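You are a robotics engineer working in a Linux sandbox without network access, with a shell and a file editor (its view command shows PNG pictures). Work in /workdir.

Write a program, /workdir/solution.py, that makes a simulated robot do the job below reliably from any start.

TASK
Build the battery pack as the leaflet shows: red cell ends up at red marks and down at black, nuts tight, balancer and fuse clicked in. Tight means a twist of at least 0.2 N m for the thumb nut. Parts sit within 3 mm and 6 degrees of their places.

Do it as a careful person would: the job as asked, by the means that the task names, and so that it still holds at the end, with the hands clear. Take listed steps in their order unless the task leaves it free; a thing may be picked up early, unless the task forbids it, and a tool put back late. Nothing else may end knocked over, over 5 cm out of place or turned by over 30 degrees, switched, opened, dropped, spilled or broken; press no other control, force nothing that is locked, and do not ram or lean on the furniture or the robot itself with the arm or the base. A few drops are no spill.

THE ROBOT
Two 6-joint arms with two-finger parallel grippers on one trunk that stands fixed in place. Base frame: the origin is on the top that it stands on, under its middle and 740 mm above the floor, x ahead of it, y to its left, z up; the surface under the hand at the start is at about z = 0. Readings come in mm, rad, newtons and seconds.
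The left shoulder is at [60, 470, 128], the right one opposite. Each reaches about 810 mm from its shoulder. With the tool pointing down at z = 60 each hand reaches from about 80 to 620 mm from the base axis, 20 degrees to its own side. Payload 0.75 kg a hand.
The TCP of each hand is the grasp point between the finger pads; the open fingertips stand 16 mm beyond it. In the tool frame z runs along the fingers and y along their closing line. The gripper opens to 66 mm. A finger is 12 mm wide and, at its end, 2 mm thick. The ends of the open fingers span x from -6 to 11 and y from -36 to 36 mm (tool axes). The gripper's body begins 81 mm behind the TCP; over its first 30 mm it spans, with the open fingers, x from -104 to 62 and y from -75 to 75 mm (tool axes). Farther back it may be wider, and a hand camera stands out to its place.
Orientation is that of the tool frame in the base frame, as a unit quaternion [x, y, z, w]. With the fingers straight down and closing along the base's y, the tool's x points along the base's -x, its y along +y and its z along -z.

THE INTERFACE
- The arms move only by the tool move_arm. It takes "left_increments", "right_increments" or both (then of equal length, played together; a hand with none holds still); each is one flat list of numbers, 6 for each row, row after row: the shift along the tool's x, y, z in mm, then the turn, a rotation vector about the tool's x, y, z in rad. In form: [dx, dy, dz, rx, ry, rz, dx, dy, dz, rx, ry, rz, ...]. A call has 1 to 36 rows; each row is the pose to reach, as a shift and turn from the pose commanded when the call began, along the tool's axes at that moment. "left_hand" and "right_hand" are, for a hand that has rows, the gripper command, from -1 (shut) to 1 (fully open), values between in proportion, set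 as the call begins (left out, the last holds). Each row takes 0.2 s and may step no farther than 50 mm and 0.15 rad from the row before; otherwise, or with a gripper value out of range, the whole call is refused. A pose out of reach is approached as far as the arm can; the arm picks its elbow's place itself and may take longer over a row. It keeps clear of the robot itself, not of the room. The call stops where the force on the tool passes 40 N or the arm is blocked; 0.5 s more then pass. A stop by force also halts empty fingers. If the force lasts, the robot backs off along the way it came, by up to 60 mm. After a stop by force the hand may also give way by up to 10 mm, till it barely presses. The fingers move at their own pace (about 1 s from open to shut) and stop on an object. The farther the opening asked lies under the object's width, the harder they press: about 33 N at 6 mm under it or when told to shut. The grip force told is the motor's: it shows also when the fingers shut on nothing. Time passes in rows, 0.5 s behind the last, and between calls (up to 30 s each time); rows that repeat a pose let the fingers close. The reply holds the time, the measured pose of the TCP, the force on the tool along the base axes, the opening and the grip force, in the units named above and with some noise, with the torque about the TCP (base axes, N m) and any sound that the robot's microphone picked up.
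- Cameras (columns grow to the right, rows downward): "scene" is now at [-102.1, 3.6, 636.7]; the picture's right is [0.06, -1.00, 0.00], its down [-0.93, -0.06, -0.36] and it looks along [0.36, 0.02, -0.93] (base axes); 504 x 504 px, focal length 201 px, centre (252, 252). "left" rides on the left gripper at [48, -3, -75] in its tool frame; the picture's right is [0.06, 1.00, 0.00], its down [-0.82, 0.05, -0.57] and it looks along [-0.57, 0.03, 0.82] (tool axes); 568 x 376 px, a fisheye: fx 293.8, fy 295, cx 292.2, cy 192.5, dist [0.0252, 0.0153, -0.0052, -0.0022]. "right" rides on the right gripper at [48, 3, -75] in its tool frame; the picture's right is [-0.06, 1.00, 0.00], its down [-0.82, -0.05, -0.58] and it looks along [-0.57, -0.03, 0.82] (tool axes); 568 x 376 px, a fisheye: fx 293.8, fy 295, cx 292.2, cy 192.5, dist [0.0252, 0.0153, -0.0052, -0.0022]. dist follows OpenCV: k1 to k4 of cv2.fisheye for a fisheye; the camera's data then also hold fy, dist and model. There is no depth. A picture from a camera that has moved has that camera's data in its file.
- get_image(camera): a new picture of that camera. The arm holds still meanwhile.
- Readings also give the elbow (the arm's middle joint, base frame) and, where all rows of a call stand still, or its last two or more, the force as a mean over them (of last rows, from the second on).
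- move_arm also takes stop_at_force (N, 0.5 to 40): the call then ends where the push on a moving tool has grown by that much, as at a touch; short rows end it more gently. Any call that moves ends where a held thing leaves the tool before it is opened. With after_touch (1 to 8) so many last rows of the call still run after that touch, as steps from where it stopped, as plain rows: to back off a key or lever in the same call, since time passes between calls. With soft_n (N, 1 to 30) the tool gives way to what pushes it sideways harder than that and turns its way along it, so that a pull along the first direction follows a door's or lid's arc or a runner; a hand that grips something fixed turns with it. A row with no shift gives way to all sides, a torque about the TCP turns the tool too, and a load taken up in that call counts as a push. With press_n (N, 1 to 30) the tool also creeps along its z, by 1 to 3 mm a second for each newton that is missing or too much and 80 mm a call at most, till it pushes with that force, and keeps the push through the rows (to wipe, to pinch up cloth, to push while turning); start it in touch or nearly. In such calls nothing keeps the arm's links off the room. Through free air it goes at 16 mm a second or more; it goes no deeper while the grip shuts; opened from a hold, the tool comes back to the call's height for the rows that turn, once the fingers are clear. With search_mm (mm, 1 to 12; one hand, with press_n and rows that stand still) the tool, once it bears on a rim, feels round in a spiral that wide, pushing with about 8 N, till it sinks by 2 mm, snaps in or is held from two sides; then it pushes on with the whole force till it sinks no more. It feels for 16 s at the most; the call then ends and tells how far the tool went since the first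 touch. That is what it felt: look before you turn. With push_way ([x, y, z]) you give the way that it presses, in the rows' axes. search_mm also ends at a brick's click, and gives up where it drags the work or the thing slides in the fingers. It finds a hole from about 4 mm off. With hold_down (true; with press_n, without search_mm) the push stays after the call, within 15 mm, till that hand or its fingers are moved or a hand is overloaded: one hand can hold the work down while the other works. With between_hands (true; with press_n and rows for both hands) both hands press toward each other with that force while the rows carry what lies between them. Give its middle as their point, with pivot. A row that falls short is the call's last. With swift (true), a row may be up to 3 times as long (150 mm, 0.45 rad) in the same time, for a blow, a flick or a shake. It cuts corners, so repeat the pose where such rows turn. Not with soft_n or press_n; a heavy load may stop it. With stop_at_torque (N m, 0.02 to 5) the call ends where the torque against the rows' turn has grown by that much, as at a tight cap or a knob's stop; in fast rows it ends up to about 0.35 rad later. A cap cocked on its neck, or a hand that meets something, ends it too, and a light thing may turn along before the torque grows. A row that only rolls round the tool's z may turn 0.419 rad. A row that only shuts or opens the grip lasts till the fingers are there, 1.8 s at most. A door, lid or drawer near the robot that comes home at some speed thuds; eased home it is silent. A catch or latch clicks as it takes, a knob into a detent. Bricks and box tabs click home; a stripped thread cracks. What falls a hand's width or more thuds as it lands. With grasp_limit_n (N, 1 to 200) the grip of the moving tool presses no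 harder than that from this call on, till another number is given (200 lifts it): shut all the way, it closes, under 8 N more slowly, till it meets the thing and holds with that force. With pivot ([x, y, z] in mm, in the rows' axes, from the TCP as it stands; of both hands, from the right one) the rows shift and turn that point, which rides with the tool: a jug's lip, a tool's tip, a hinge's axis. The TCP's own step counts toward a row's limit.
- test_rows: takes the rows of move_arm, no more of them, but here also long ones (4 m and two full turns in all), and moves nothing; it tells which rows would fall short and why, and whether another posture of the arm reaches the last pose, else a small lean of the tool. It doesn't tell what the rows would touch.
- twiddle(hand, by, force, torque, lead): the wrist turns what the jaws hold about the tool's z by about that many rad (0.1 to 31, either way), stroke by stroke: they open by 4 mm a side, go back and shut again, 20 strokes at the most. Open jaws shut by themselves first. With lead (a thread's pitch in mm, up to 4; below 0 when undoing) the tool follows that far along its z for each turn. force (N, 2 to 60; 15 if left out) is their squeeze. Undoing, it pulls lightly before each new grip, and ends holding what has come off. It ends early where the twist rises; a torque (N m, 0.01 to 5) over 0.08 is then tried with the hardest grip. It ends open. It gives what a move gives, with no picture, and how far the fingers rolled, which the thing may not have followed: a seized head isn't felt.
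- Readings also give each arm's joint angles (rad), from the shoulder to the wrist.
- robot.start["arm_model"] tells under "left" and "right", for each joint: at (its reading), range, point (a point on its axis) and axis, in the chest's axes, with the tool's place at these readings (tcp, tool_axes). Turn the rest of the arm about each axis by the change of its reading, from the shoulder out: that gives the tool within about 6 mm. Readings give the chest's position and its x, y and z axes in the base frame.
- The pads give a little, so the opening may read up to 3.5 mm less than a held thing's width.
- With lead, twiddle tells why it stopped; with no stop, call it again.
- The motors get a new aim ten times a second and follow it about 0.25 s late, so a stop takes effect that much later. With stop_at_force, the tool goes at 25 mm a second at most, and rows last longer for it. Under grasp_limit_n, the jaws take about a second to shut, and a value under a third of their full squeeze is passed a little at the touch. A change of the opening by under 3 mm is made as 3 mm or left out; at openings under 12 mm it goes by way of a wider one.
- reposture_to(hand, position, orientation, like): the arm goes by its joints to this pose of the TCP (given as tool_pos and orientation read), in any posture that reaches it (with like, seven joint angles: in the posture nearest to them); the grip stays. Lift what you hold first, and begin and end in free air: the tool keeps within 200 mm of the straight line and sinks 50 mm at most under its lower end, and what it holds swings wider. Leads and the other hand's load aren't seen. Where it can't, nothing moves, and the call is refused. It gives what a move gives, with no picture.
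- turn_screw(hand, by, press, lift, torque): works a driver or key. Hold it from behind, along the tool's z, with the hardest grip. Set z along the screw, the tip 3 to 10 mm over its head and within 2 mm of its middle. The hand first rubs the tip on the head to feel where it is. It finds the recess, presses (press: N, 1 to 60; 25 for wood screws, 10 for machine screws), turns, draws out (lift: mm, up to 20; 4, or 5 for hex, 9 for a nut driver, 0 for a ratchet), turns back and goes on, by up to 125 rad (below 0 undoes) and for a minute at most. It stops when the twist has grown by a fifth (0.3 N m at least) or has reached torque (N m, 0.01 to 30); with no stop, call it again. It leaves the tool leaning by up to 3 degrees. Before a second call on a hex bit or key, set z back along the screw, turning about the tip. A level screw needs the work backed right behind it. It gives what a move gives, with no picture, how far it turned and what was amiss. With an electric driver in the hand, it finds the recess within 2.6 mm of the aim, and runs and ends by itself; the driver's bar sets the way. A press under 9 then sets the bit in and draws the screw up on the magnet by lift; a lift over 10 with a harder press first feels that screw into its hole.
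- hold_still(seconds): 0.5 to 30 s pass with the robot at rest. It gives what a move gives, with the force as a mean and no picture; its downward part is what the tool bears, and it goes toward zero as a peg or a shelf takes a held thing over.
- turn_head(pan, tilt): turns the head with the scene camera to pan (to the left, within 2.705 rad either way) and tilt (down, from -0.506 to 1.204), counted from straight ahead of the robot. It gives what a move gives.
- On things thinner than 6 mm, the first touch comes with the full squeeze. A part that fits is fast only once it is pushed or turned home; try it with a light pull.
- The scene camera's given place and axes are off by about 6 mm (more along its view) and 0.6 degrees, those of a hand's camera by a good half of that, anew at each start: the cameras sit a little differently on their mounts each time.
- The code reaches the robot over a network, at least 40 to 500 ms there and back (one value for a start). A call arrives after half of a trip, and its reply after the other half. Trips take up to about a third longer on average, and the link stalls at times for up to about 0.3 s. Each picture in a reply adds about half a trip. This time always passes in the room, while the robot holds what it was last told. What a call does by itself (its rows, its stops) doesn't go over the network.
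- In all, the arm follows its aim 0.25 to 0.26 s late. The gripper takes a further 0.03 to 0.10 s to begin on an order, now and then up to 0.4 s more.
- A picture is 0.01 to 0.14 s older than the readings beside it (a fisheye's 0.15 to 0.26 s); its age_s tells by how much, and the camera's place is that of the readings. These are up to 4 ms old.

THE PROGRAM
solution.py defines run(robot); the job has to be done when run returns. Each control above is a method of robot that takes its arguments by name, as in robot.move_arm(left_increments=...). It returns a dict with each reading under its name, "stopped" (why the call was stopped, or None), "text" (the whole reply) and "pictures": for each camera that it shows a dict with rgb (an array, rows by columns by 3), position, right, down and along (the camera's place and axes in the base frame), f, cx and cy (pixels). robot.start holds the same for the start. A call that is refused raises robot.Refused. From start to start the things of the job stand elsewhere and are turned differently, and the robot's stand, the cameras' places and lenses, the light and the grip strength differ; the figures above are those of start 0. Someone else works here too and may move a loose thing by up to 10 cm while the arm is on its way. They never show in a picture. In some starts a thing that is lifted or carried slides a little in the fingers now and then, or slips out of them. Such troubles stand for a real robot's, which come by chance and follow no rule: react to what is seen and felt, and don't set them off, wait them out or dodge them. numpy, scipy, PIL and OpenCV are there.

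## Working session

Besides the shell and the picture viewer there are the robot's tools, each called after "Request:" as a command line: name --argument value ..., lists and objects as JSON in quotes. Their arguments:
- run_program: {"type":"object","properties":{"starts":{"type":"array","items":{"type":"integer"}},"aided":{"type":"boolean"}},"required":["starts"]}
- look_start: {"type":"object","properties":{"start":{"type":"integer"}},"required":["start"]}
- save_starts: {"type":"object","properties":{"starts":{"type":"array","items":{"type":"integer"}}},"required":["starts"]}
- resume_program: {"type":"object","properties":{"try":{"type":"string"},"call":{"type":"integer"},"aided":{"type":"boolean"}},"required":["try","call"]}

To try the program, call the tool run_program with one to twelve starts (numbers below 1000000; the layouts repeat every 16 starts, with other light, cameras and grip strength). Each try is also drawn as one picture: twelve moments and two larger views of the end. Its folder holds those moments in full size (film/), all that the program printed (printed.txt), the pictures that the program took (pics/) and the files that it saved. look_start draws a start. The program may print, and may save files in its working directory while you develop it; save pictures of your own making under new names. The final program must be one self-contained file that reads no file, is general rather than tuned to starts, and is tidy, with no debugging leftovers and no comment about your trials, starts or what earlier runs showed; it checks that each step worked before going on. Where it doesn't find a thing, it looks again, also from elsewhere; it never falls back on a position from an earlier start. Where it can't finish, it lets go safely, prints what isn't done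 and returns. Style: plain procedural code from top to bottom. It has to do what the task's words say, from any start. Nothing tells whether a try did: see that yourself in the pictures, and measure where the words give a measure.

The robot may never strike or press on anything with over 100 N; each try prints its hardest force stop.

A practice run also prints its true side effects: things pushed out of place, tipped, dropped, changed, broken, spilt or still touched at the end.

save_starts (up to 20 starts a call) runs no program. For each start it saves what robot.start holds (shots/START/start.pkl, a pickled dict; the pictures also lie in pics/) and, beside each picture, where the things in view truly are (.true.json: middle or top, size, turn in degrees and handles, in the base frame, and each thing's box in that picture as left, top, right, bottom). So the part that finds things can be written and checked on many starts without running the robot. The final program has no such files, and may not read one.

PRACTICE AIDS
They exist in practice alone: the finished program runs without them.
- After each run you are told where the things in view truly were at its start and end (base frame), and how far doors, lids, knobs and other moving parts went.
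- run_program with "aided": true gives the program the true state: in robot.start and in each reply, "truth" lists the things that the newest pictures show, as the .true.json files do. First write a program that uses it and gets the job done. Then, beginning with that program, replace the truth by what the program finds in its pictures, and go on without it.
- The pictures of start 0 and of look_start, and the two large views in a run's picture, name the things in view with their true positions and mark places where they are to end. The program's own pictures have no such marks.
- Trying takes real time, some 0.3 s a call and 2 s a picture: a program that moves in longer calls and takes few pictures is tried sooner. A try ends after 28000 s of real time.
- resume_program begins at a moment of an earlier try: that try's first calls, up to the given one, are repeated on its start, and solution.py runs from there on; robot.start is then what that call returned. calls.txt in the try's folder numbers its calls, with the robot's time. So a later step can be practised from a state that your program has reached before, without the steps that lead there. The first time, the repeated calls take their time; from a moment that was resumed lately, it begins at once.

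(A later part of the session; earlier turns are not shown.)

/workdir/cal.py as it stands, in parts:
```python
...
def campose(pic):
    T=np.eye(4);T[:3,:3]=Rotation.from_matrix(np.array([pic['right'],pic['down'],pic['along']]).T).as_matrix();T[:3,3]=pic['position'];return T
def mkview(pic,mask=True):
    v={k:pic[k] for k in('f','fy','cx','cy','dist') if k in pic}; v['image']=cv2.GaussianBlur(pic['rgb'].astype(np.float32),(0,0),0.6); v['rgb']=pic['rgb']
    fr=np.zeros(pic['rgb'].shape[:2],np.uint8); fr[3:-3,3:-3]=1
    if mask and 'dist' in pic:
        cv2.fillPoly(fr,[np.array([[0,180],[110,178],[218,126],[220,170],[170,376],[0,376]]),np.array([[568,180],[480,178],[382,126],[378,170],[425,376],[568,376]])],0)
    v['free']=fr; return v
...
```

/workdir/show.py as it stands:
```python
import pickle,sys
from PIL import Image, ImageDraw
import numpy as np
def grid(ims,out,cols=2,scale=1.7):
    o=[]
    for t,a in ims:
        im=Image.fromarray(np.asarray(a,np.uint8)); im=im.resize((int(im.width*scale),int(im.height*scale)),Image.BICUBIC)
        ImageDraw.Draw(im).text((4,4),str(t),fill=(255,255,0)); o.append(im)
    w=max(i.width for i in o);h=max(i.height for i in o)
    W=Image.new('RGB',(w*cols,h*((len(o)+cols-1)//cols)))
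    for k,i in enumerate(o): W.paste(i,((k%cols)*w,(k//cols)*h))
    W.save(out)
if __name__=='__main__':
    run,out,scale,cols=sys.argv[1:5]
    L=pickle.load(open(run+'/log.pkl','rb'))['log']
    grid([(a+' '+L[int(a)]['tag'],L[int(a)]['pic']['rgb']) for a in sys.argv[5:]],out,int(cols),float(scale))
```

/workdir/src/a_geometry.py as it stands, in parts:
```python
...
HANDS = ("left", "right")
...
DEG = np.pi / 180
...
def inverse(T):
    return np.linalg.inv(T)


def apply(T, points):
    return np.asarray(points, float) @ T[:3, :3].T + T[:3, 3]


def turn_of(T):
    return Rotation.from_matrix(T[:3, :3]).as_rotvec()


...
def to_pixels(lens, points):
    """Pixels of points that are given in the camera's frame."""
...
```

```bash
cd /workdir; cat kin.py dev.py cal.py cal2.py
```

```text
import numpy as np
from scipy.spatial.transform import Rotation as Rot
J6=[0,1,3,4,5,6]
def rv(w): return Rot.from_rotvec(w).as_matrix()
def lg(R): return Rot.from_matrix(R).as_rotvec()
class Arm:
    def __init__(s,start,h):
        m=start['arm_model'][h]; s.h=h
        s.at=np.array(m['at'])[J6]; s.rng=np.array(m['range'])[J6]
        s.pt=np.array(m['point'])[J6]+[0,0,128]; s.ax=np.array(m['axis'])[J6]; s.ax/=np.linalg.norm(s.ax,axis=1)[:,None]
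        s.p=np.array(m['tcp'])+[0,0,128]; s.R=Rot.from_matrix(np.array(m['tool_axes']).T).as_matrix()
    def fk(s,q,jac=False):
        R=np.eye(3);t=np.zeros(3);A=[];P=[]
        for a,c,d in zip(s.ax,s.pt,q-s.at):
            A.append(R@a);P.append(R@c+t)
            r=rv(a*d); t=t+R@(c-r@c); R=R@r
        p=R@s.p+t;R=R@s.R
        if not jac: return p,R
        A=np.array(A);P=np.array(P)
        return p,R,np.vstack([np.cross(A,p-P).T,A.T]),P
    def ik(s,p,R,q):
        q=np.array(q,float)
        for i in range(60):
            p0,R0,J,_=s.fk(q,True)
            e=np.r_[p-p0,200*lg(R@R0.T)]; J[3:]*=200
            if np.abs(e).max()<1e-3: break
            d=np.linalg.solve(J.T@J+4*np.eye(6),J.T@e); d*=min(1,0.3/np.abs(d).max())
            q=np.clip(q+d,s.rng[:,0],s.rng[:,1])
        return q,np.abs(e).max()
def down(yaw=0, pitch=0, roll=0):
    return (Rot.from_euler('z', yaw, degrees=True)*Rot.from_euler('y', pitch, degrees=True)*Rot.from_euler('x', roll, degrees=True)*Rot.from_quat([0,1,0,0])).as_matrix()
import numpy as np, time, pickle
from kin import *
np.set_printoptions(precision=3,suppress=True,linewidth=170)
class D:
    def __init__(s,robot):
        s.robot=robot; s.r=robot.start; s.log=[]; s.arm={h:Arm(robot.start,h) for h in('left','right')}
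        s.cmd={h:s.pose(h) for h in s.arm}; s.truth=robot.start.get('truth')
    def pose(s,h): return np.array(s.r[h+'_tool_pos']), Rot.from_quat(s.r[h+'_orientation']).as_matrix()
    def q(s,h): return np.array(s.r[h+'_joint angles'])[J6]
    def rows(s,h,poses,tag='',**kw):
        p0,R0=s.cmd[h]
        rows=[np.r_[R0.T@(p-p0),lg(R0.T@R)] for p,R in poses]
        r=s.robot.move_arm(**{h+'_increments':[float(x) for x in np.concatenate(rows)]},**kw)
        s.r=r; s.cmd[h]=poses[-1]
        s.log.append(dict(kind='move',h=h,tag=tag,cmd=poses[-1],r=r,kw=kw))
        return r
    def go(s,h,p,R,tag='',rest=1,**kw):
        p=np.array(p,float);p0,R0=s.cmd[h]; w=lg(R0.T@R)
        n=int(max(1,np.ceil(np.linalg.norm(p-p0)/40),np.ceil(np.linalg.norm(w)/0.13)))
        poses=[(p0+(p-p0)*(i+1)/n,R0@rv(w*(i+1)/n)) for i in range(n)]
        r=s.rows(h,poses+[poses[-1]]*rest,tag,**kw)
        pm,Rm=s.pose(h)
        print('go',tag,h,p,'err',pm-p,np.degrees(lg(Rm@R.T)),r['stopped'],r[h+'_contact_force'],s.q(h))
        return r
    def pic(s,c,tag=''):
        r=s.robot.get_image(camera=c)
        s.log.append(dict(kind='pic',h=c,tag=tag,pic=r['pictures'][c],r=s.r,truth=r.get('truth')))
        return r['pictures'][c]
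    def thing(s,name,k=0): return [t for t in s.truth if t['name']==name][k]
    def viewpose(s,target,dist,yaw,pitch=0,off=15):
        R=down(yaw,pitch); d=R@np.array([-np.sin(np.radians(off)),0,np.cos(np.radians(off))])
        return np.array(target)-dist*d-R@np.array([48,0,-75.]),R
    def save(s): pickle.dump(dict(start=s.robot.start,log=s.log),open('log.pkl','wb'))
# dev: geometry calibration by joint edge fitting over many pictures
import pickle,sys,time
exec(open('/workdir/src/a_geometry.py').read())
from show import grid
np.set_printoptions(precision=2,suppress=True,linewidth=170)
TABLE=(115,135,145)
PLATE,WHITE,RED,BLACK,INK,COPPER=(95,95,97),(210,210,203),(205,50,45),(58,58,58),(235,235,225),(175,100,55)
SOCKET,DARK,STEEL,WOOD,TEAL,CAP=(74,74,74),(22,22,22),(150,155,157),(230,220,180),(60,175,165),(190,190,185)
ORANGE,YELLOW,BRASS,GREEN,PURPLE,FINGER=(225,120,50),(235,195,50),(185,145,40),(55,145,70),(120,65,160),(45,45,43)
def base_solids(g):
    ys=[g['pitch']*(2.5-i) for i in range(6)]; z=g['plate']; x=g['row']; f=x-g['bw']/2
    s=[box(around(0,g['W']),around(0,g['L']),(0,z),PLATE),box(around(x,g['bw']),around(0,g['bl']),(z,g['top']),WHITE,[(x,y,g['hole']) for y in ys],g['bev'])]
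    for i,y in enumerate(ys):
        c=BLACK if i%2 else RED; m=g['mx'];mz=g['mz']
        s+=[rod(x,y,g['cu'],(z,z+.3),COPPER),box(around(m,g['ms']),around(y,g['ms']),(z,z+.1),c),box(around(m,g['iw']),around(y,g['il']),(z,z+.2),INK),
            box((f-.1,f),around(y,g['ms']),around(mz,g['ms']),c),box((f-.2,f),around(y,g['il']),around(mz,g['iw']),INK)]
        if i%2==0: s+=[box(around(m,g['il']),around(y,g['iw']),(z,z+.2),INK),box((f-.2,f),around(y,g['iw']),around(mz,g['il']),INK)]
    for y,l,sl,w,sw in((g['by'],g['bsl'],g['bslot'],g['bsw'],g['bslotw']),(g['fy'],g['fsl'],g['fslot'],g['fsw'],g['fslotw'])):
        s+=[box(around(g['sx'],w),around(y,l),(z,g['sz']),SOCKET),box(around(g['sx'],sw),around(y,sl),(g['sz'],g['sz']+.1),DARK)]
    for sg,c in((1,RED),(-1,(40,40,40))):
        s+=[rod(g['tx'],sg*g['ty'],g['tr'],(z,g['tz']),c),rod(g['px'],sg*g['py'],g['pr'],(z,g['pz']),(135,140,140)),rod(g['px'],sg*g['py'],g['pr'],(g['pz'],g['pz']+.1),WHITE),
            rod(g['px'],sg*g['py'],g['sr'],(g['pz'],g['s1']),(135,140,140)),rod(g['px'],sg*g['py'],g['sr'],(g['s1'],116),(300,300,295))]
    return s
def campose(pic):
    T=np.eye(4);T[:3,:3]=Rotation.from_matrix(np.array([pic['right'],pic['down'],pic['along']]).T).as_matrix();T[:3,3]=pic['position'];return T
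def mkview(pic,mask=True):
    v={k:pic[k] for k in('f','fy','cx','cy','dist') if k in pic}; v['image']=cv2.GaussianBlur(pic['rgb'].astype(np.float32),(0,0),0.6); v['rgb']=pic['rgb']
    fr=np.zeros(pic['rgb'].shape[:2],np.uint8); fr[3:-3,3:-3]=1
    if mask and 'dist' in pic:
        cv2.fillPoly(fr,[np.array([[0,180],[110,178],[218,126],[220,170],[170,376],[0,376]]),np.array([[568,180],[480,178],[382,126],[378,170],[425,376],[568,376]])],0)
    v['free']=fr; return v
def draw(v,items,sc=2):
    im=cv2.resize(v['rgb'],None,fx=sc,fy=sc,interpolation=cv2.INTER_CUBIC)
    for px,ok in items:
        for u,o in zip(px,ok): cv2.circle(im,(int((u[0]+.5)*sc*16-8),int((u[1]+.5)*sc*16-8)),10,(0,255,0) if o else (255,0,255),-1,cv2.LINE_AA,4)
    return im
def fit(v,C,form,T,things=None,spans=(8,6,4,3,2,2),search=0):
    rel=inverse(C)@T
    for k,sp in enumerate(spans):
        C=T@inverse(rel)
        if k%2==0: e,st=visible_edges(v,C,form,T,things or [(form,T)])
        px,n,J=edge_pixels(v,rel,e)
        if k==0 and search:
            best=None
            for du in range(-search,search+1,2):
                for dv in range(-search,search+1,2):
                    o,w=nearest_edges(v,px[::3]+(du,dv),n[::3],st[::3],2); 
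                    if best is None or w.sum()>best[0]: best=(w.sum(),du,dv)
            rel=pose(turn=(-best[2]/v['f'],best[1]/v['f'],0))@rel; px,n,J=edge_pixels(v,rel,e)
        o,w=nearest_edges(v,px,n,st,sp); H=np.einsum('ni,nij->nj',n,J); d=np.zeros(6)
        for it in range(6):
            ww=w/(1+((o-H@d)/(sp/4))**2)**2; d=np.linalg.solve((H.T*ww)@H+np.diag([.003]*3+[100]*3),(H.T*ww)@o)
        rel=rel@pose(d[:3],d[3:])
    return T@inverse(rel),px,(w>.5)&(np.abs(o)<1)
def calibrate(build,g,free,views,cams,T,rounds=4,prior=0.3):
    for rd in range(rounds):
        form=shape(build(g)); pert=[]
        A=np.eye(len(free)+1)*prior; b=np.zeros(len(free)+1)
        for k in free:
            g2=dict(g); g2[k]+=1e-4; pert.append(shape(build(g2)))
        for i,v in enumerate(views):
            cams[i],_,_=fit(v,cams[i],form,T,spans=(3,2))
            C=cams[i]; rel=inverse(C)@T
            e,st=visible_edges(v,C,form,T,[(form,T)],most=900)
            px,n,J=edge_pixels(v,rel,e); o,w=nearest_edges(v,px,n,st,4 if rd<2 else 2); H=np.einsum('ni,nij->nj',n,J)
            from scipy.spatial import cKDTree
            def alle(f):
                oe=apply(inverse(T),C[:3,3]); E=[f['edges']]
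                for x,y,r,z0,z1 in [s['rod'] for s in f['solids'] if 'rod' in s]:
                    tw=oe[:2]-(x,y)
                    if z1-z0>2 and np.linalg.norm(tw)>1.2*r:
                        for a in np.arctan2(tw[1],tw[0])+np.array([-1,1])*np.arccos(r/np.linalg.norm(tw)):
                            ft=np.array([x+r*np.cos(a),y+r*np.sin(a),z0]);E.append(line_points(ft,ft+(z1-z0)*UP))
                return np.vstack(E)
            E0=alle(form); idx=cKDTree(E0).query(e)[1]; G=np.zeros((len(e),len(free)+1)); G[:,-1]=-np.tanh(st.mean(1)/60)
            for j,f in enumerate(pert):
                E1=alle(f)
                if len(E1)==len(E0): G[:,j]=np.einsum('ni,ni->n',H[:,:3],(E1-E0)[idx,:3])/1e-4
            ww=w/(1+(o/(2 if rd<2 else .7))**2)
            Hh=np.linalg.inv((H.T*ww)@H+np.diag([.001]*3+[10]*3)); Gp=G-H@Hh@(H.T*ww)@G
            A+=(Gp.T*ww)@Gp; b+=(Gp.T*ww)@o
        d=np.linalg.solve(A,b)
        for k,x in zip(free,d): g[k]+=x
    print('bias',d[-1])
    sd=np.sqrt(np.diag(np.linalg.inv(A)))
    print(', '.join(f'{k} {g[k]:.2f}({s:.2f})' for k,s in zip(free,sd)))
    return g
if __name__=='__main__':
    g=dict(bev=1.5,pitch=30,plate=8,row=22,W=110.1,L=260.1,bw=32,bl=190,top=32,hole=11.2,cu=6,mx=-5.3,ms=18,iw=3.4,il=12.2,mz=20,by=55,fy=-55,bsl=48,bslot=31,bsw=18,bslotw=4,fsl=33,fslot=21,fsw=18,fslotw=4,sx=-36,sz=22,tx=-36,ty=108,tr=6,tz=20,px=22,py=108,pr=6.4,pz=68,sr=2.8,s1=100)
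    views=[];cams=[];meta=[]; t0=time.time()
    for run,T in(('runs/004_start0',flat(205,45,0,2*DEG)),('runs/004_start5',flat(202,16,0,7*DEG))):
        L=pickle.load(open(run+'/log.pkl','rb'))['log']; form=shape(base_solids(g))
        for i,e in enumerate(L):
            if e['kind']=='pic' and e['tag']=='base':
                v=mkview(e['pic']); C,px,ok=fit(v,inverse(T)@campose(e['pic']),form,np.eye(4),search=20)
                pass
                if ok.mean()>.6: views.append(v);cams.append(C)
    print(time.time()-t0)
    g=calibrate(base_solids,g,[k for k in g if k not in('pitch','plate')],views,cams,np.eye(4),rounds=5)
    form=shape(base_solids(g)); out=[]
    for k in(1,4,6,10,14,20):
        C,px,ok=fit(views[k],cams[k],form,np.eye(4),spans=(2,2)); out.append((f'{k} {len(px)} {ok.mean():.2f}',draw(views[k],[(px,ok)])[:560,150:1050]))
    grid(out,'v/a.png',2,1)
from cal import *
def frame_solids(g):
    ys=[g['pitch']*(2.5-i) for i in range(6)]
    return [box(around(0,g['W']),around(0,g['L']),(0,g['t']),(225,225,215),[(0,y,g['r']) for y in ys]+[(0,sg*g['py'],g['pr']) for sg in(1,-1)])]+[box(around(0,g['pw']),around(y,g['pt']),(g['t'],g['ph']),(225,225,215)) for y in(-60,0,60)]
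def bar_solids(g):
    return [box(around(0,g['W']),around(0,g['L']),(0,g['t']),YELLOW,[(0,sg*g['py'],g['pr']) for sg in(1,-1)])]
out=[]
def job(build,g,free,tag,Ts):
    views=[];cams=[]
    for run,T in Ts:
        L=pickle.load(open(run+'/log.pkl','rb'))['log']; form=shape(build(g))
        for i,e in enumerate(L):
            if e['kind']=='pic' and e['tag']==tag:
                v=mkview(e['pic']); C,px,ok=fit(v,inverse(T)@campose(e['pic']),form,np.eye(4),search=24)
                print(round(ok.mean(),2),end=' ')
                if ok.mean()>.6: views.append(v);cams.append(C)
    g=calibrate(build,g,free,views,cams,np.eye(4),rounds=4)
    form=shape(build(g))
    for k in(2,3):
        C,px,ok=fit(views[k],cams[k],form,np.eye(4),spans=(2,2)); out.append((f'{k} {len(px)} {ok.mean():.2f}',draw(views[k],[(px,ok)])[:560,150:1050]))
job(frame_solids,dict(pitch=30,W=32.1,L=240.1,t=10.1,r=11.2,py=108,pr=3.3,pw=8.1,pt=4.1,ph=24),['W','L','t','r','py','pr','pw','pt','ph'],'frame',(('runs/004_start0',flat(45,190,0,17*DEG)),('runs/004_start5',flat(39,184,0,15*DEG))))
0 and job(bar_solids,dict(W=32.1,L=240.1,t=10.1,py=108,pr=3.3),['W','py','pr'],'bar',(('runs/004_start0',flat(41,-235,0,7*DEG)),('runs/004_start5',flat(23,-212,0,-27*DEG))))
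P=pickle.load(open('runs/003_start0/log.pkl','rb'))
PP={n:list(r['pictures'].values())[0] for n,r,_ in P}
L=pickle.load(open('runs/004_start0/log.pkl','rb'))['log']
def ctray(g):
    cs=[(x,y) for x in(-28,28) for y in(-52,0,52)]; s=[box(around(0,g['W']),around(0,g['L']),(0,g['H']),WOOD,[(x,y,g['hr']) for x,y in cs])]
    for x,y in cs:
        if (x,y) in((-28,52),(28,-52)): s+=[rod(x,y,g['r2'],(5,g['z2']),TEAL),rod(x,y,g['cap'],(g['z2'],g['z2']+.1),CAP)]
        else: s+=[rod(x,y,g['r'],(5,g['band']),TEAL),rod(x,y,g['rr'],(g['band'],g['z']),(235,65,55)),rod(x,y,g['btn'],(g['z'],g['zb']),CAP)]
    return s
def ptray(g):
    s=[box(around(g['x'],g['W']),around(g['y'],g['L']),(0,8),WOOD)]
    for (x,y) in((239,-293),(204,-338)): s+=[rod(x,y,g['nr'],(8,22),BRASS),rod(x,y,g['nh'],(22,22.1),DARK)]
    s+=[box(around(g['bx'],g['hw']),around(g['by'],g['hl']),(8,g['hz']),WOOD),box(around(g['bx'],g['bw']),around(g['by'],g['bl']),(g['hz'],g['bz']),GREEN)]
    s+=[box(around(g['fx'],g['hw2']),around(g['fy'],g['hl2']),(8,g['hz2']),WOOD),box(around(g['fx'],g['fw']),around(g['fy'],g['fl']),(g['hz2'],g['fz']),PURPLE)]
    x,y=g['lx'],g['ly']
    s+=[box(around(x,16),around(y,44),(8,g['lt']),ORANGE),box(around(x,g['lw']),around(y,g['ll']),(g['lt'],g['lz']),ORANGE),box(around(x,g['sl']),around(y,g['sw']),(g['lz'],g['lz']+.1),(70,30,10))]
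    return s
def job2(build,g,free,pics,T):
    views=[];cams=[];form=shape(build(g))
    for p in pics:
        v=mkview(p); C,px,ok=fit(v,inverse(T)@campose(p),form,np.eye(4),search=30,spans=(12,12,8,6,4,3,2,2)); print(round(ok.mean(),2),end=' ');views.append(v);cams.append(C)
    g=calibrate(build,g,free or list(g),views,cams,np.eye(4),rounds=6); form=shape(build(g))
    for k in(0,1):
        C,px,ok=fit(views[k],cams[k],form,np.eye(4),spans=(2,2)); out.append((f'{k} {len(px)} {ok.mean():.2f}',draw(views[k],[(px,ok)])[:560,150:1050]))
g=dict(W=96.1,L=156.1,H=26,hr=11.5,r=10.5,r2=10.5,rr=10.6,z2=75,cap=8,band=62,z=74,zb=75.2,btn=4)
0 and job2(ctray,g,[k for k in g if k!='z2'],[PP['cells'],PP['cells2'],L[89]['pic'],L[62]['pic'],L[64]['pic']],flat(244,338.5,0,-23*DEG))
g=dict(x=188,y=-250,W=140.1,L=220.1,nr=13,nh=3.3,bx=228,by=-173,hw=17.1,hl=44.1,hz=21,bw=14.1,bl=44.1,bz=49,fx=229,fy=-236,hw2=17.1,hl2=30.1,hz2=21,fw=12.1,fl=29.1,fz=41,lx=149,ly=-249,lt=10,lw=16.1,ll=24.1,lz=22,sl=9.1,sw=5.1)
job2(ptray,g,None,[PP['tray3'],PP['tray2'],PP['tray1'],PP['tray4'],L[95]['pic'],L[56]['pic']],np.eye(4))
grid(out,'v/a.png',2,1)
```

View /workdir/start0/pics/000_scene.png

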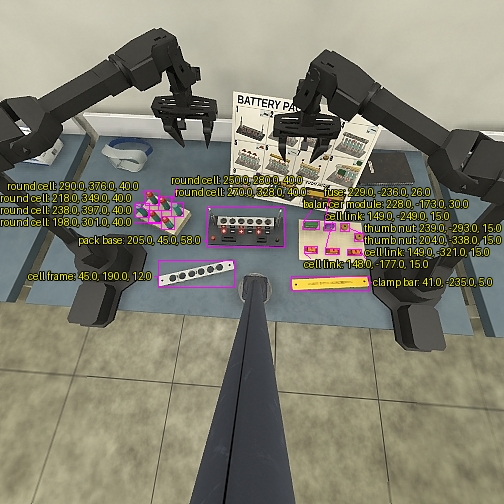

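```bash
cd /workdir; cat show.py; cat an2.py | head -40; ls v runs/004_start0 | head -80; python3 - <<'E'
import pickle
L=pickle.load(open('runs/004_start0/log.pkl','rb'))['log']
print([(i,e['h'],e['tag']) for i,e in enumerate(L) if e['kind']=='pic'])
E
python3 show.py runs/004_start0 v/a.png 1 3 81 83 85 87 89 95
```

```text
import pickle,sys
from PIL import Image, ImageDraw
import numpy as np
def grid(ims,out,cols=2,scale=1.7):
    o=[]
    for t,a in ims:
        im=Image.fromarray(np.asarray(a,np.uint8)); im=im.resize((int(im.width*scale),int(im.height*scale)),Image.BICUBIC)
        ImageDraw.Draw(im).text((4,4),str(t),fill=(255,255,0)); o.append(im)
    w=max(i.width for i in o);h=max(i.height for i in o)
    W=Image.new('RGB',(w*cols,h*((len(o)+cols-1)//cols)))
    for k,i in enumerate(o): W.paste(i,((k%cols)*w,(k//cols)*h))
    W.save(out)
if __name__=='__main__':
    run,out,scale,cols=sys.argv[1:5]
    L=pickle.load(open(run+'/log.pkl','rb'))['log']
    grid([(a+' '+L[int(a)]['tag'],L[int(a)]['pic']['rgb']) for a in sys.argv[5:]],out,int(cols),float(scale))
from cal import *
from kin import Arm,J6,lg
np.set_printoptions(precision=1,suppress=True,linewidth=200,formatter={'float':lambda x:f'{x:6.1f}'})
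g=dict(bev=1.9,pitch=30,plate=8,row=22.3,W=110,L=259.6,bw=32.2,bl=190,top=32,hole=11.15,cu=6.1,mx=-4.7,ms=18,iw=3.4,il=11.7,mz=21,by=55,fy=-55,bsl=48,bslot=30.6,bsw=18.3,bslotw=4.9,fsl=33,fslot=20.6,fsw=18.3,fslotw=3.7,sx=-35.7,sz=22,tx=-35.7,ty=108,tr=6,tz=19.3,px=22.3,py=108,pr=6.5,pz=68,sr=2.85,s1=100)
form=shape(base_solids(g)); res=[]
for run,T in(('runs/004_start0',flat(205,45,0,2*DEG)),('runs/004_start5',flat(202,16,0,7*DEG))):
    D=pickle.load(open(run+'/log.pkl','rb')); st=D['start']
    for i,e in enumerate(D['log']):
        if e['kind']=='pic' and e['tag'] in('base','step') and e['h']=='left':
            h=e['h'];A=Arm(st,h); H0=np.eye(4);H0[:3,:3]=A.R;H0[:3,3]=A.p; M=inverse(H0)@campose(st['pictures'][h])
            v=mkview(e['pic']); C,px,ok=fit(v,campose(e['pic']),form,T,search=20)
            if ok.mean()<.7: continue
            q=np.array(e['r'][h+'_joint angles'])[J6]
            Hr=campose(e['pic'])@inverse(M); Ht=C@inverse(M)
            qr,_=A.ik(Hr[:3,3],Hr[:3,:3],q); qt,_=A.ik(Ht[:3,3],Ht[:3,:3],q)
            d=apart(Hr,Ht); print(i,e['tag'],' '.join(f'{x:6.3f}' for x in qr),(qt-qr)*1000,np.r_[d[:3],d[3:]/DEG])
runs/004_start0:
calls.txt
film
film.png
log.pkl
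pics
printed.txt
solution.py

v:
a.png
all.png
b.png
c.png
d.png
o.txt
s0.png
[(3, 'left', 'base'), (5, 'left', 'base'), (7, 'left', 'step'), (10, 'left', 'step'), (13, 'left', 'step'), (16, 'left', 'step'), (19, 'left', 'step'), (22, 'left', 'step'), (25, 'left', 'step'), (28, 'left', 'step'), (31, 'left', 'step'), (34, 'left', 'step'), (37, 'left', 'step'), (40, 'left', 'step'), (43, 'left', 'step'), (46, 'left', 'base'), (48, 'left', 'base'), (50, 'left', 'base'), (52, 'left', 'base'), (54, 'left', 'base'), (56, 'left', 'base'), (58, 'left', 'base'), (60, 'left', 'base'), (62, 'left', 'base'), (64, 'left', 'base'), (66, 'left', 'base'), (68, 'left', 'frame'), (70, 'left', 'frame'), (72, 'left', 'frame'), (74, 'left', 'frame'), (76, 'left', 'frame'), (78, 'left', 'frame'), (81, 'left', 'gap'), (83, 'left', 'gap'), (85, 'left', 'gap'), (87, 'left', 'gap'), (89, 'left', 'gap'), (91, 'right', 'bar'), (93, 'right', 'bar'), (95, 'right', 'bar'), (98, 'right', 'base'), (100, 'right', 'base'), (102, 'right', 'leaf'), (104, 'scene', '')]
```

View /workdir/v/a.png

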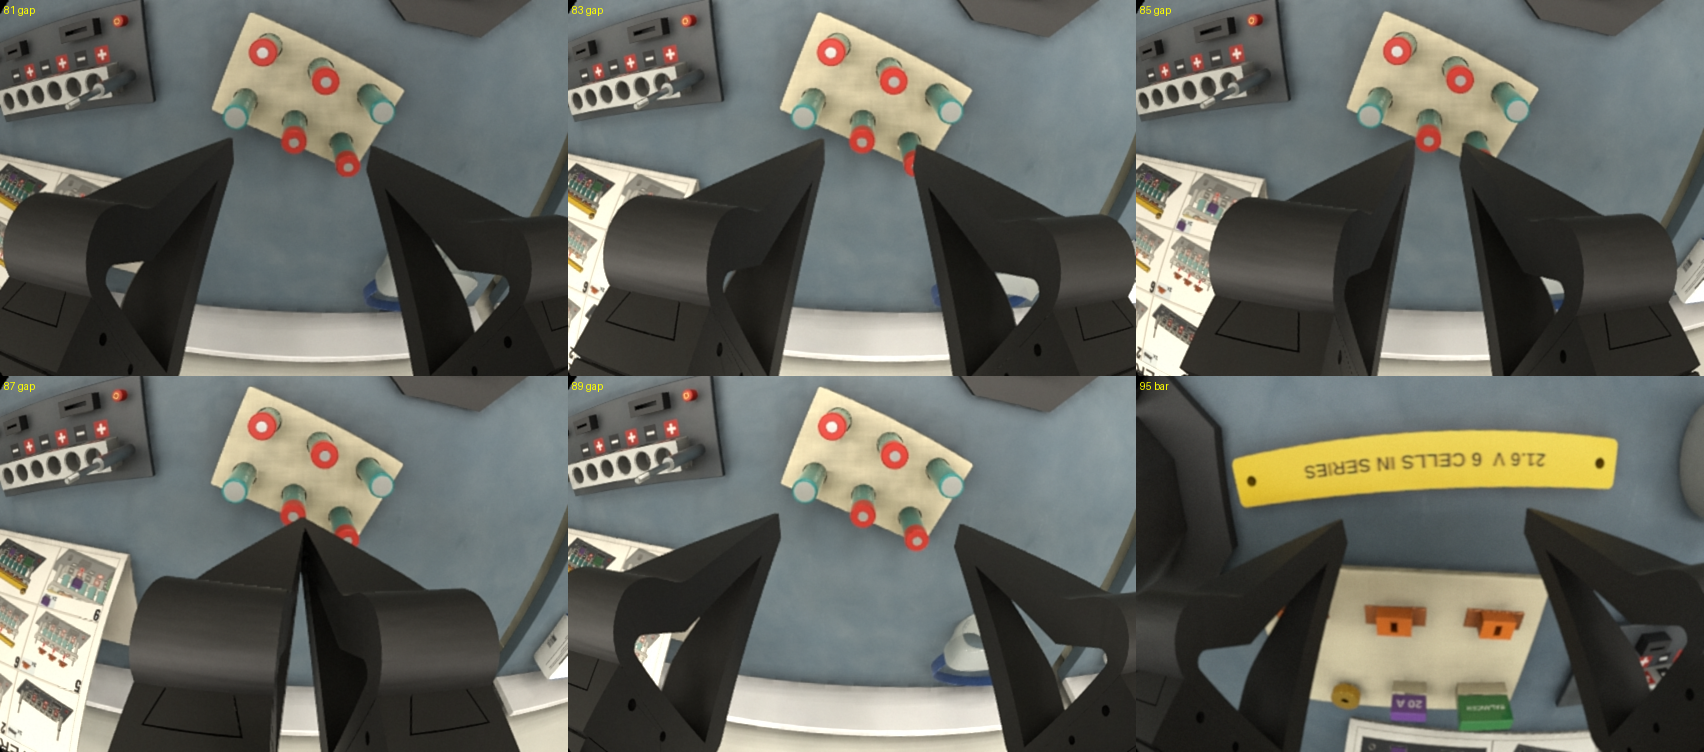

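```bash
cd /workdir; python3 - <<'E'
import pickle,numpy as np,cv2
from show import grid
L=pickle.load(open('runs/004_start0/log.pkl','rb'))['log']
for i in (81,83,85,87,89,95): print(i,L[i]['r'][L[i]['h']+'_finger_gap'])
def g(a): return (255*(np.clip(a/140.,0,1))**0.8).astype(np.uint8)
ims=[]
for i in (89,83):
    a=g(L[i]['pic']['rgb']).copy()
    a=cv2.resize(a[110:376],None,fx=3,fy=3,interpolation=cv2.INTER_CUBIC)
    for x in range(0,568,20):
        cv2.line(a,(x*3+1,0),(x*3+1,6),(255,0,0),1); cv2.putText(a,str(x),(x*3-10,20),0,0.35,(255,0,0))
    for y in range(120,376,20):
        cv2.line(a,(0,(y-110)*3+1),(6,(y-110)*3+1),(255,0,0),1); cv2.putText(a,str(y),(8,(y-110)*3+4),0,0.35,(255,0,0))
    ims.append((i,a))
grid(ims,'v/a.png',1,1)
E
```

```text
81 50.0
83 32.9
85 17.0
87 0.0
89 65.9
95 65.9
```

View /workdir/v/a.png

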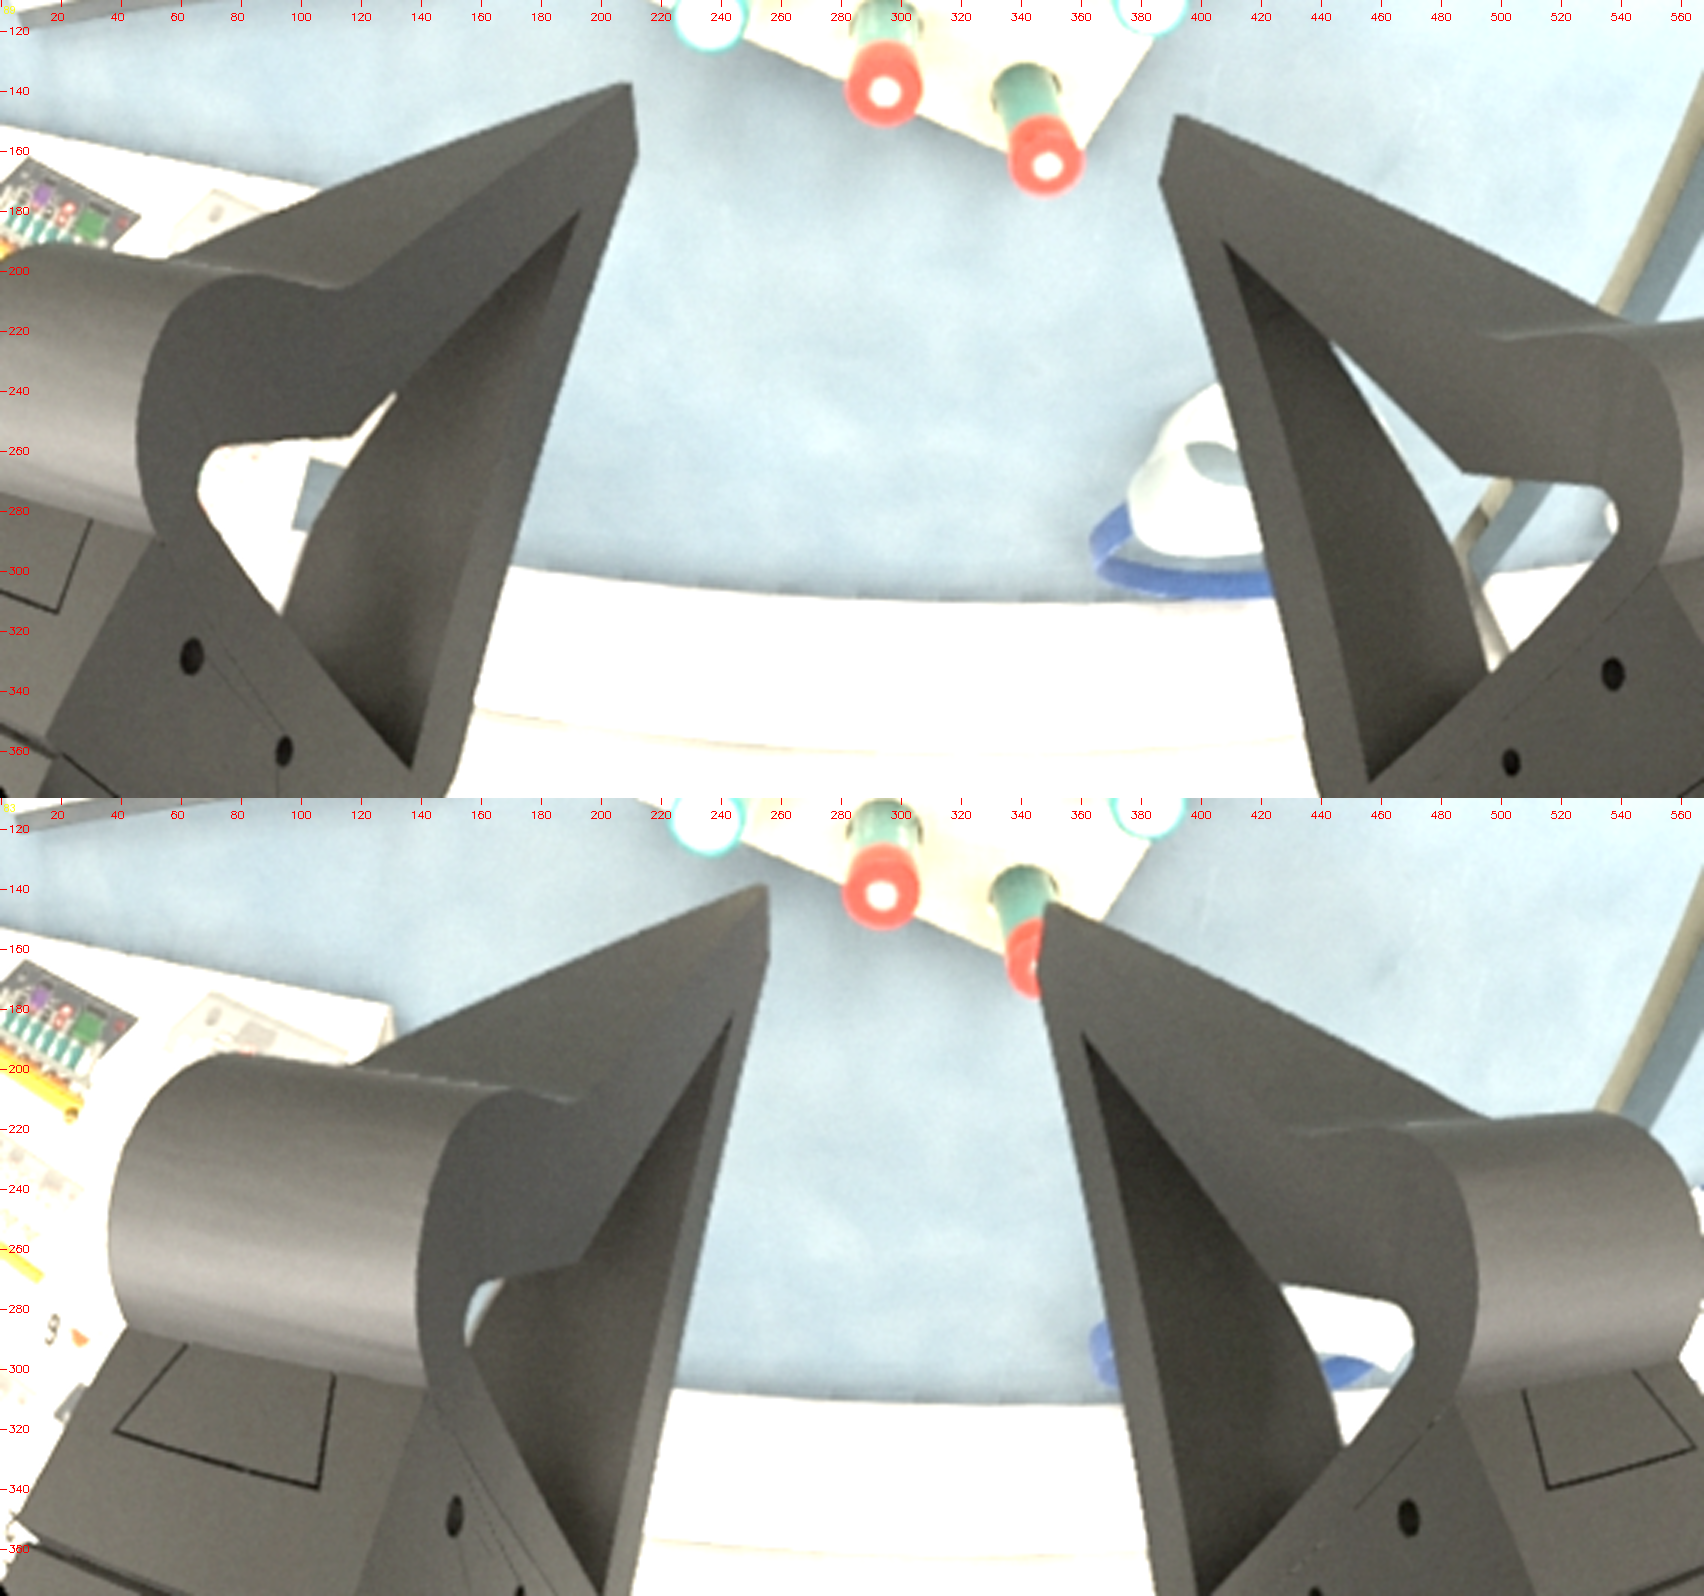

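```bash
cd /workdir; cat > fing.py <<'E'
from cal import *
from scipy.optimize import least_squares
def handpose(st,h):
    m=st['arm_model'][h]; T=np.eye(4); T[:3,:3]=Rotation.from_matrix(np.array(m['tool_axes']).T).as_matrix(); T[:3,3]=np.array(m['tcp'])+[0,0,128]; return T
def readpose(r,h):
    T=np.eye(4); T[:3,:3]=Rotation.from_quat(r[h+'_orientation']).as_matrix(); T[:3,3]=r[h+'_tool_pos']; return T
D=pickle.load(open('runs/004_start0/log.pkl','rb')); L=D['log']; st=D['start']
M0=inverse(handpose(st,'left'))@campose(st['pictures']['left'])
v=mkview(L[89]['pic'],False)
def tri(obs):
    def res(x): return np.concatenate([to_pixels(v,apply(inverse(M0),[x[0],sg*(x[1]+g/2)+x[3],x[2]]))-u for sg,g,u in obs])
    r=least_squares(res,[0,0,10,0]); print(r.x,np.abs(r.fun).max())
tri([(-1,65.9,(210,138)),(-1,32.9,(255,139)),(1,65.9,(392,148)),(1,32.9,(348,145))])
tri([(-1,65.9,(212,162)),(-1,32.9,(256,162)),(1,65.9,(386,170)),(1,32.9,(345,167))])
tri([(-1,65.9,(193,179)),(-1,32.9,(243,183)),(1,65.9,(407,190)),(1,32.9,(360,188))])
tri([(-1,65.9,(64,328)),(-1,32.9,(151,349)),(1,65.9,(537,334)),(1,32.9,(469,349))])
tri([(-1,65.9,(137,367)),(-1,32.9,(201,379)),(1,65.9,(456,370)),(1,32.9,(400,379))])
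tri([(-1,65.9,(110,206)),(-1,32.9,(190,211)),(1,65.9,(497,223)),(1,32.9,(428,222))])
for s in range(16):
    st=pickle.load(open(f'shots/{s}/start.pkl','rb'))
    for h in HANDS:
        M=inverse(handpose(st,h))@campose(st['pictures'][h]); M2=inverse(readpose(st,h))@campose(st['pictures'][h])
        print(s,h,M[:3,3],turn_of(M)/DEG,M2[:3,3],turn_of(M2)/DEG)
E
export OMP_NUM_THREADS=1; python3 fing.py
```

```text
[ 3.27  0.07 18.83  3.13] 0.4025229119772007
[-6.38  0.14 19.29  3.3 ] 1.2092382352687991
[-3.64  2.22  1.85  3.19] 1.0461009871280282
[  6.67   8.14 -58.51   3.33] 0.32769013973313577
[-22.78   7.41 -52.17   3.67] 1.1354436745098155
[ 15.62   4.81 -37.15   2.57] 0.8530515391315703
0 left [ 47.21  -3.12 -74.99] [-27.97 -26.44  83.63] [ 47.09  -2.93 -75.  ] [-27.96 -26.42  83.62]
0 right [ 48.09   2.62 -74.04] [-26.78 -28.53  90.21] [ 48.26   2.3  -73.79] [-26.89 -28.5   90.21]
1 left [ 46.95  -2.15 -75.2 ] [-28.   -26.48  83.58] [ 46.95  -2.38 -75.2 ] [-28.   -26.47  83.52]
1 right [ 47.38   2.55 -73.95] [-26.82 -28.56  90.17] [ 47.22   2.69 -73.9 ] [-26.81 -28.49  90.17]
2 left [ 48.09  -3.8  -75.13] [-28.04 -26.46  83.71] [ 48.14  -3.78 -75.1 ] [-28.06 -26.5   83.71]
2 right [ 48.57   3.   -74.22] [-26.83 -28.52  90.28] [ 48.52   2.9  -74.2 ] [-26.92 -28.49  90.3 ]
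3 left [ 47.17  -1.94 -75.13] [-28.07 -26.45  83.52] [ 47.1   -2.04 -75.18] [-28.04 -26.41  83.54]
3 right [ 47.36   2.55 -74.03] [-26.88 -28.54  90.12] [ 47.42   2.34 -73.99] [-26.97 -28.52  90.1 ]
4 left [ 47.88  -3.38 -75.18] [-28.02 -26.41  83.59] [ 47.74  -3.48 -75.2 ] [-28.   -26.39  83.58]
4 right [ 48.02   3.12 -74.2 ] [-26.82 -28.51  90.17] [ 47.93   2.9  -74.09] [-26.82 -28.51  90.11]
5 left [ 47.28  -3.32 -75.08] [-28.01 -26.47  83.69] [ 47.24  -3.12 -75.31] [-27.93 -26.49  83.69]
5 right [ 48.11   2.54 -74.13] [-26.78 -28.55  90.27] [ 48.28   2.55 -74.18] [-26.84 -28.59  90.32]
6 left [ 48.84  -3.42 -74.83] [-28.06 -26.43  83.62] [ 48.69  -3.44 -74.96] [-28.09 -26.34  83.6 ]
6 right [ 47.95   3.12 -74.04] [-26.86 -28.51  90.21] [ 48.11   3.14 -74.2 ] [-26.9  -28.56  90.22]
7 left [ 47.78  -2.68 -73.11] [-27.91 -26.5   83.57] [ 47.62  -2.51 -73.29] [-27.89 -26.56  83.57]
7 right [ 47.68   3.79 -74.07] [-26.69 -28.59  90.17] [ 47.66   3.64 -73.92] [-26.77 -28.6   90.19]
8 left [ 47.33  -2.37 -74.9 ] [-28.07 -26.37  83.61] [ 47.33  -2.57 -74.91] [-28.05 -26.39  83.53]
8 right [ 47.68   2.44 -74.08] [-26.87 -28.45  90.21] [ 47.68   2.54 -74.27] [-26.83 -28.5   90.25]
9 left [ 48.26  -1.69 -75.06] [-28.18 -26.46  83.69] [ 48.34  -1.67 -75.08] [-28.13 -26.46  83.61]
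9 right [ 47.35   3.2  -74.01] [-26.96 -28.51  90.26] [ 47.28   3.34 -73.99] [-26.97 -28.55  90.3 ]
10 left [ 47.84  -1.79 -75.11] [-28.19 -26.36  83.49] [ 47.89  -1.63 -74.87] [-28.23 -26.38  83.44]
10 right [ 47.44   2.88 -73.86] [-27.   -28.43  90.07] [ 47.51   3.09 -73.81] [-27.07 -28.46  90.16]
11 left [ 48.16  -3.46 -75.05] [-28.05 -26.42  83.56] [ 48.23  -3.48 -74.81] [-28.05 -26.49  83.57]
11 right [ 48.32   3.15 -74.05] [-26.84 -28.51  90.13] [ 48.41   3.24 -73.99] [-26.87 -28.6   90.2 ]
12 left [ 47.75  -3.89 -75.21] [-28.09 -26.42  83.66] [ 47.67  -3.87 -75.3 ] [-28.1  -26.43  83.71]
12 right [ 48.23   3.04 -73.93] [-26.87 -28.51  90.23] [ 48.18   2.8  -74.16] [-26.8  -28.51  90.23]
13 left [ 47.88  -3.74 -75.24] [-28.12 -26.39  83.68] [ 47.96  -3.74 -75.1 ] [-28.13 -26.47  83.73]
13 right [ 48.31   2.94 -74.12] [-26.87 -28.48  90.25] [ 48.42   2.8  -74.19] [-26.89 -28.34  90.25]
14 left [ 47.24  -2.67 -74.9 ] [-27.99 -26.43  83.64] [ 47.22  -2.86 -74.81] [-28.01 -26.38  83.58]
14 right [ 47.67   2.68 -74.27] [-26.79 -28.51  90.22] [ 47.87   2.74 -74.06] [-26.72 -28.59  90.26]
15 left [ 48.74  -2.9  -74.94] [-28.11 -26.45  83.61] [ 48.68  -2.78 -75.09] [-28.01 -26.48  83.62]
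15 right [ 47.86   3.24 -74.19] [-26.89 -28.54  90.19] [ 47.97   3.09 -74.08] [-26.89 -28.56  90.26]
```

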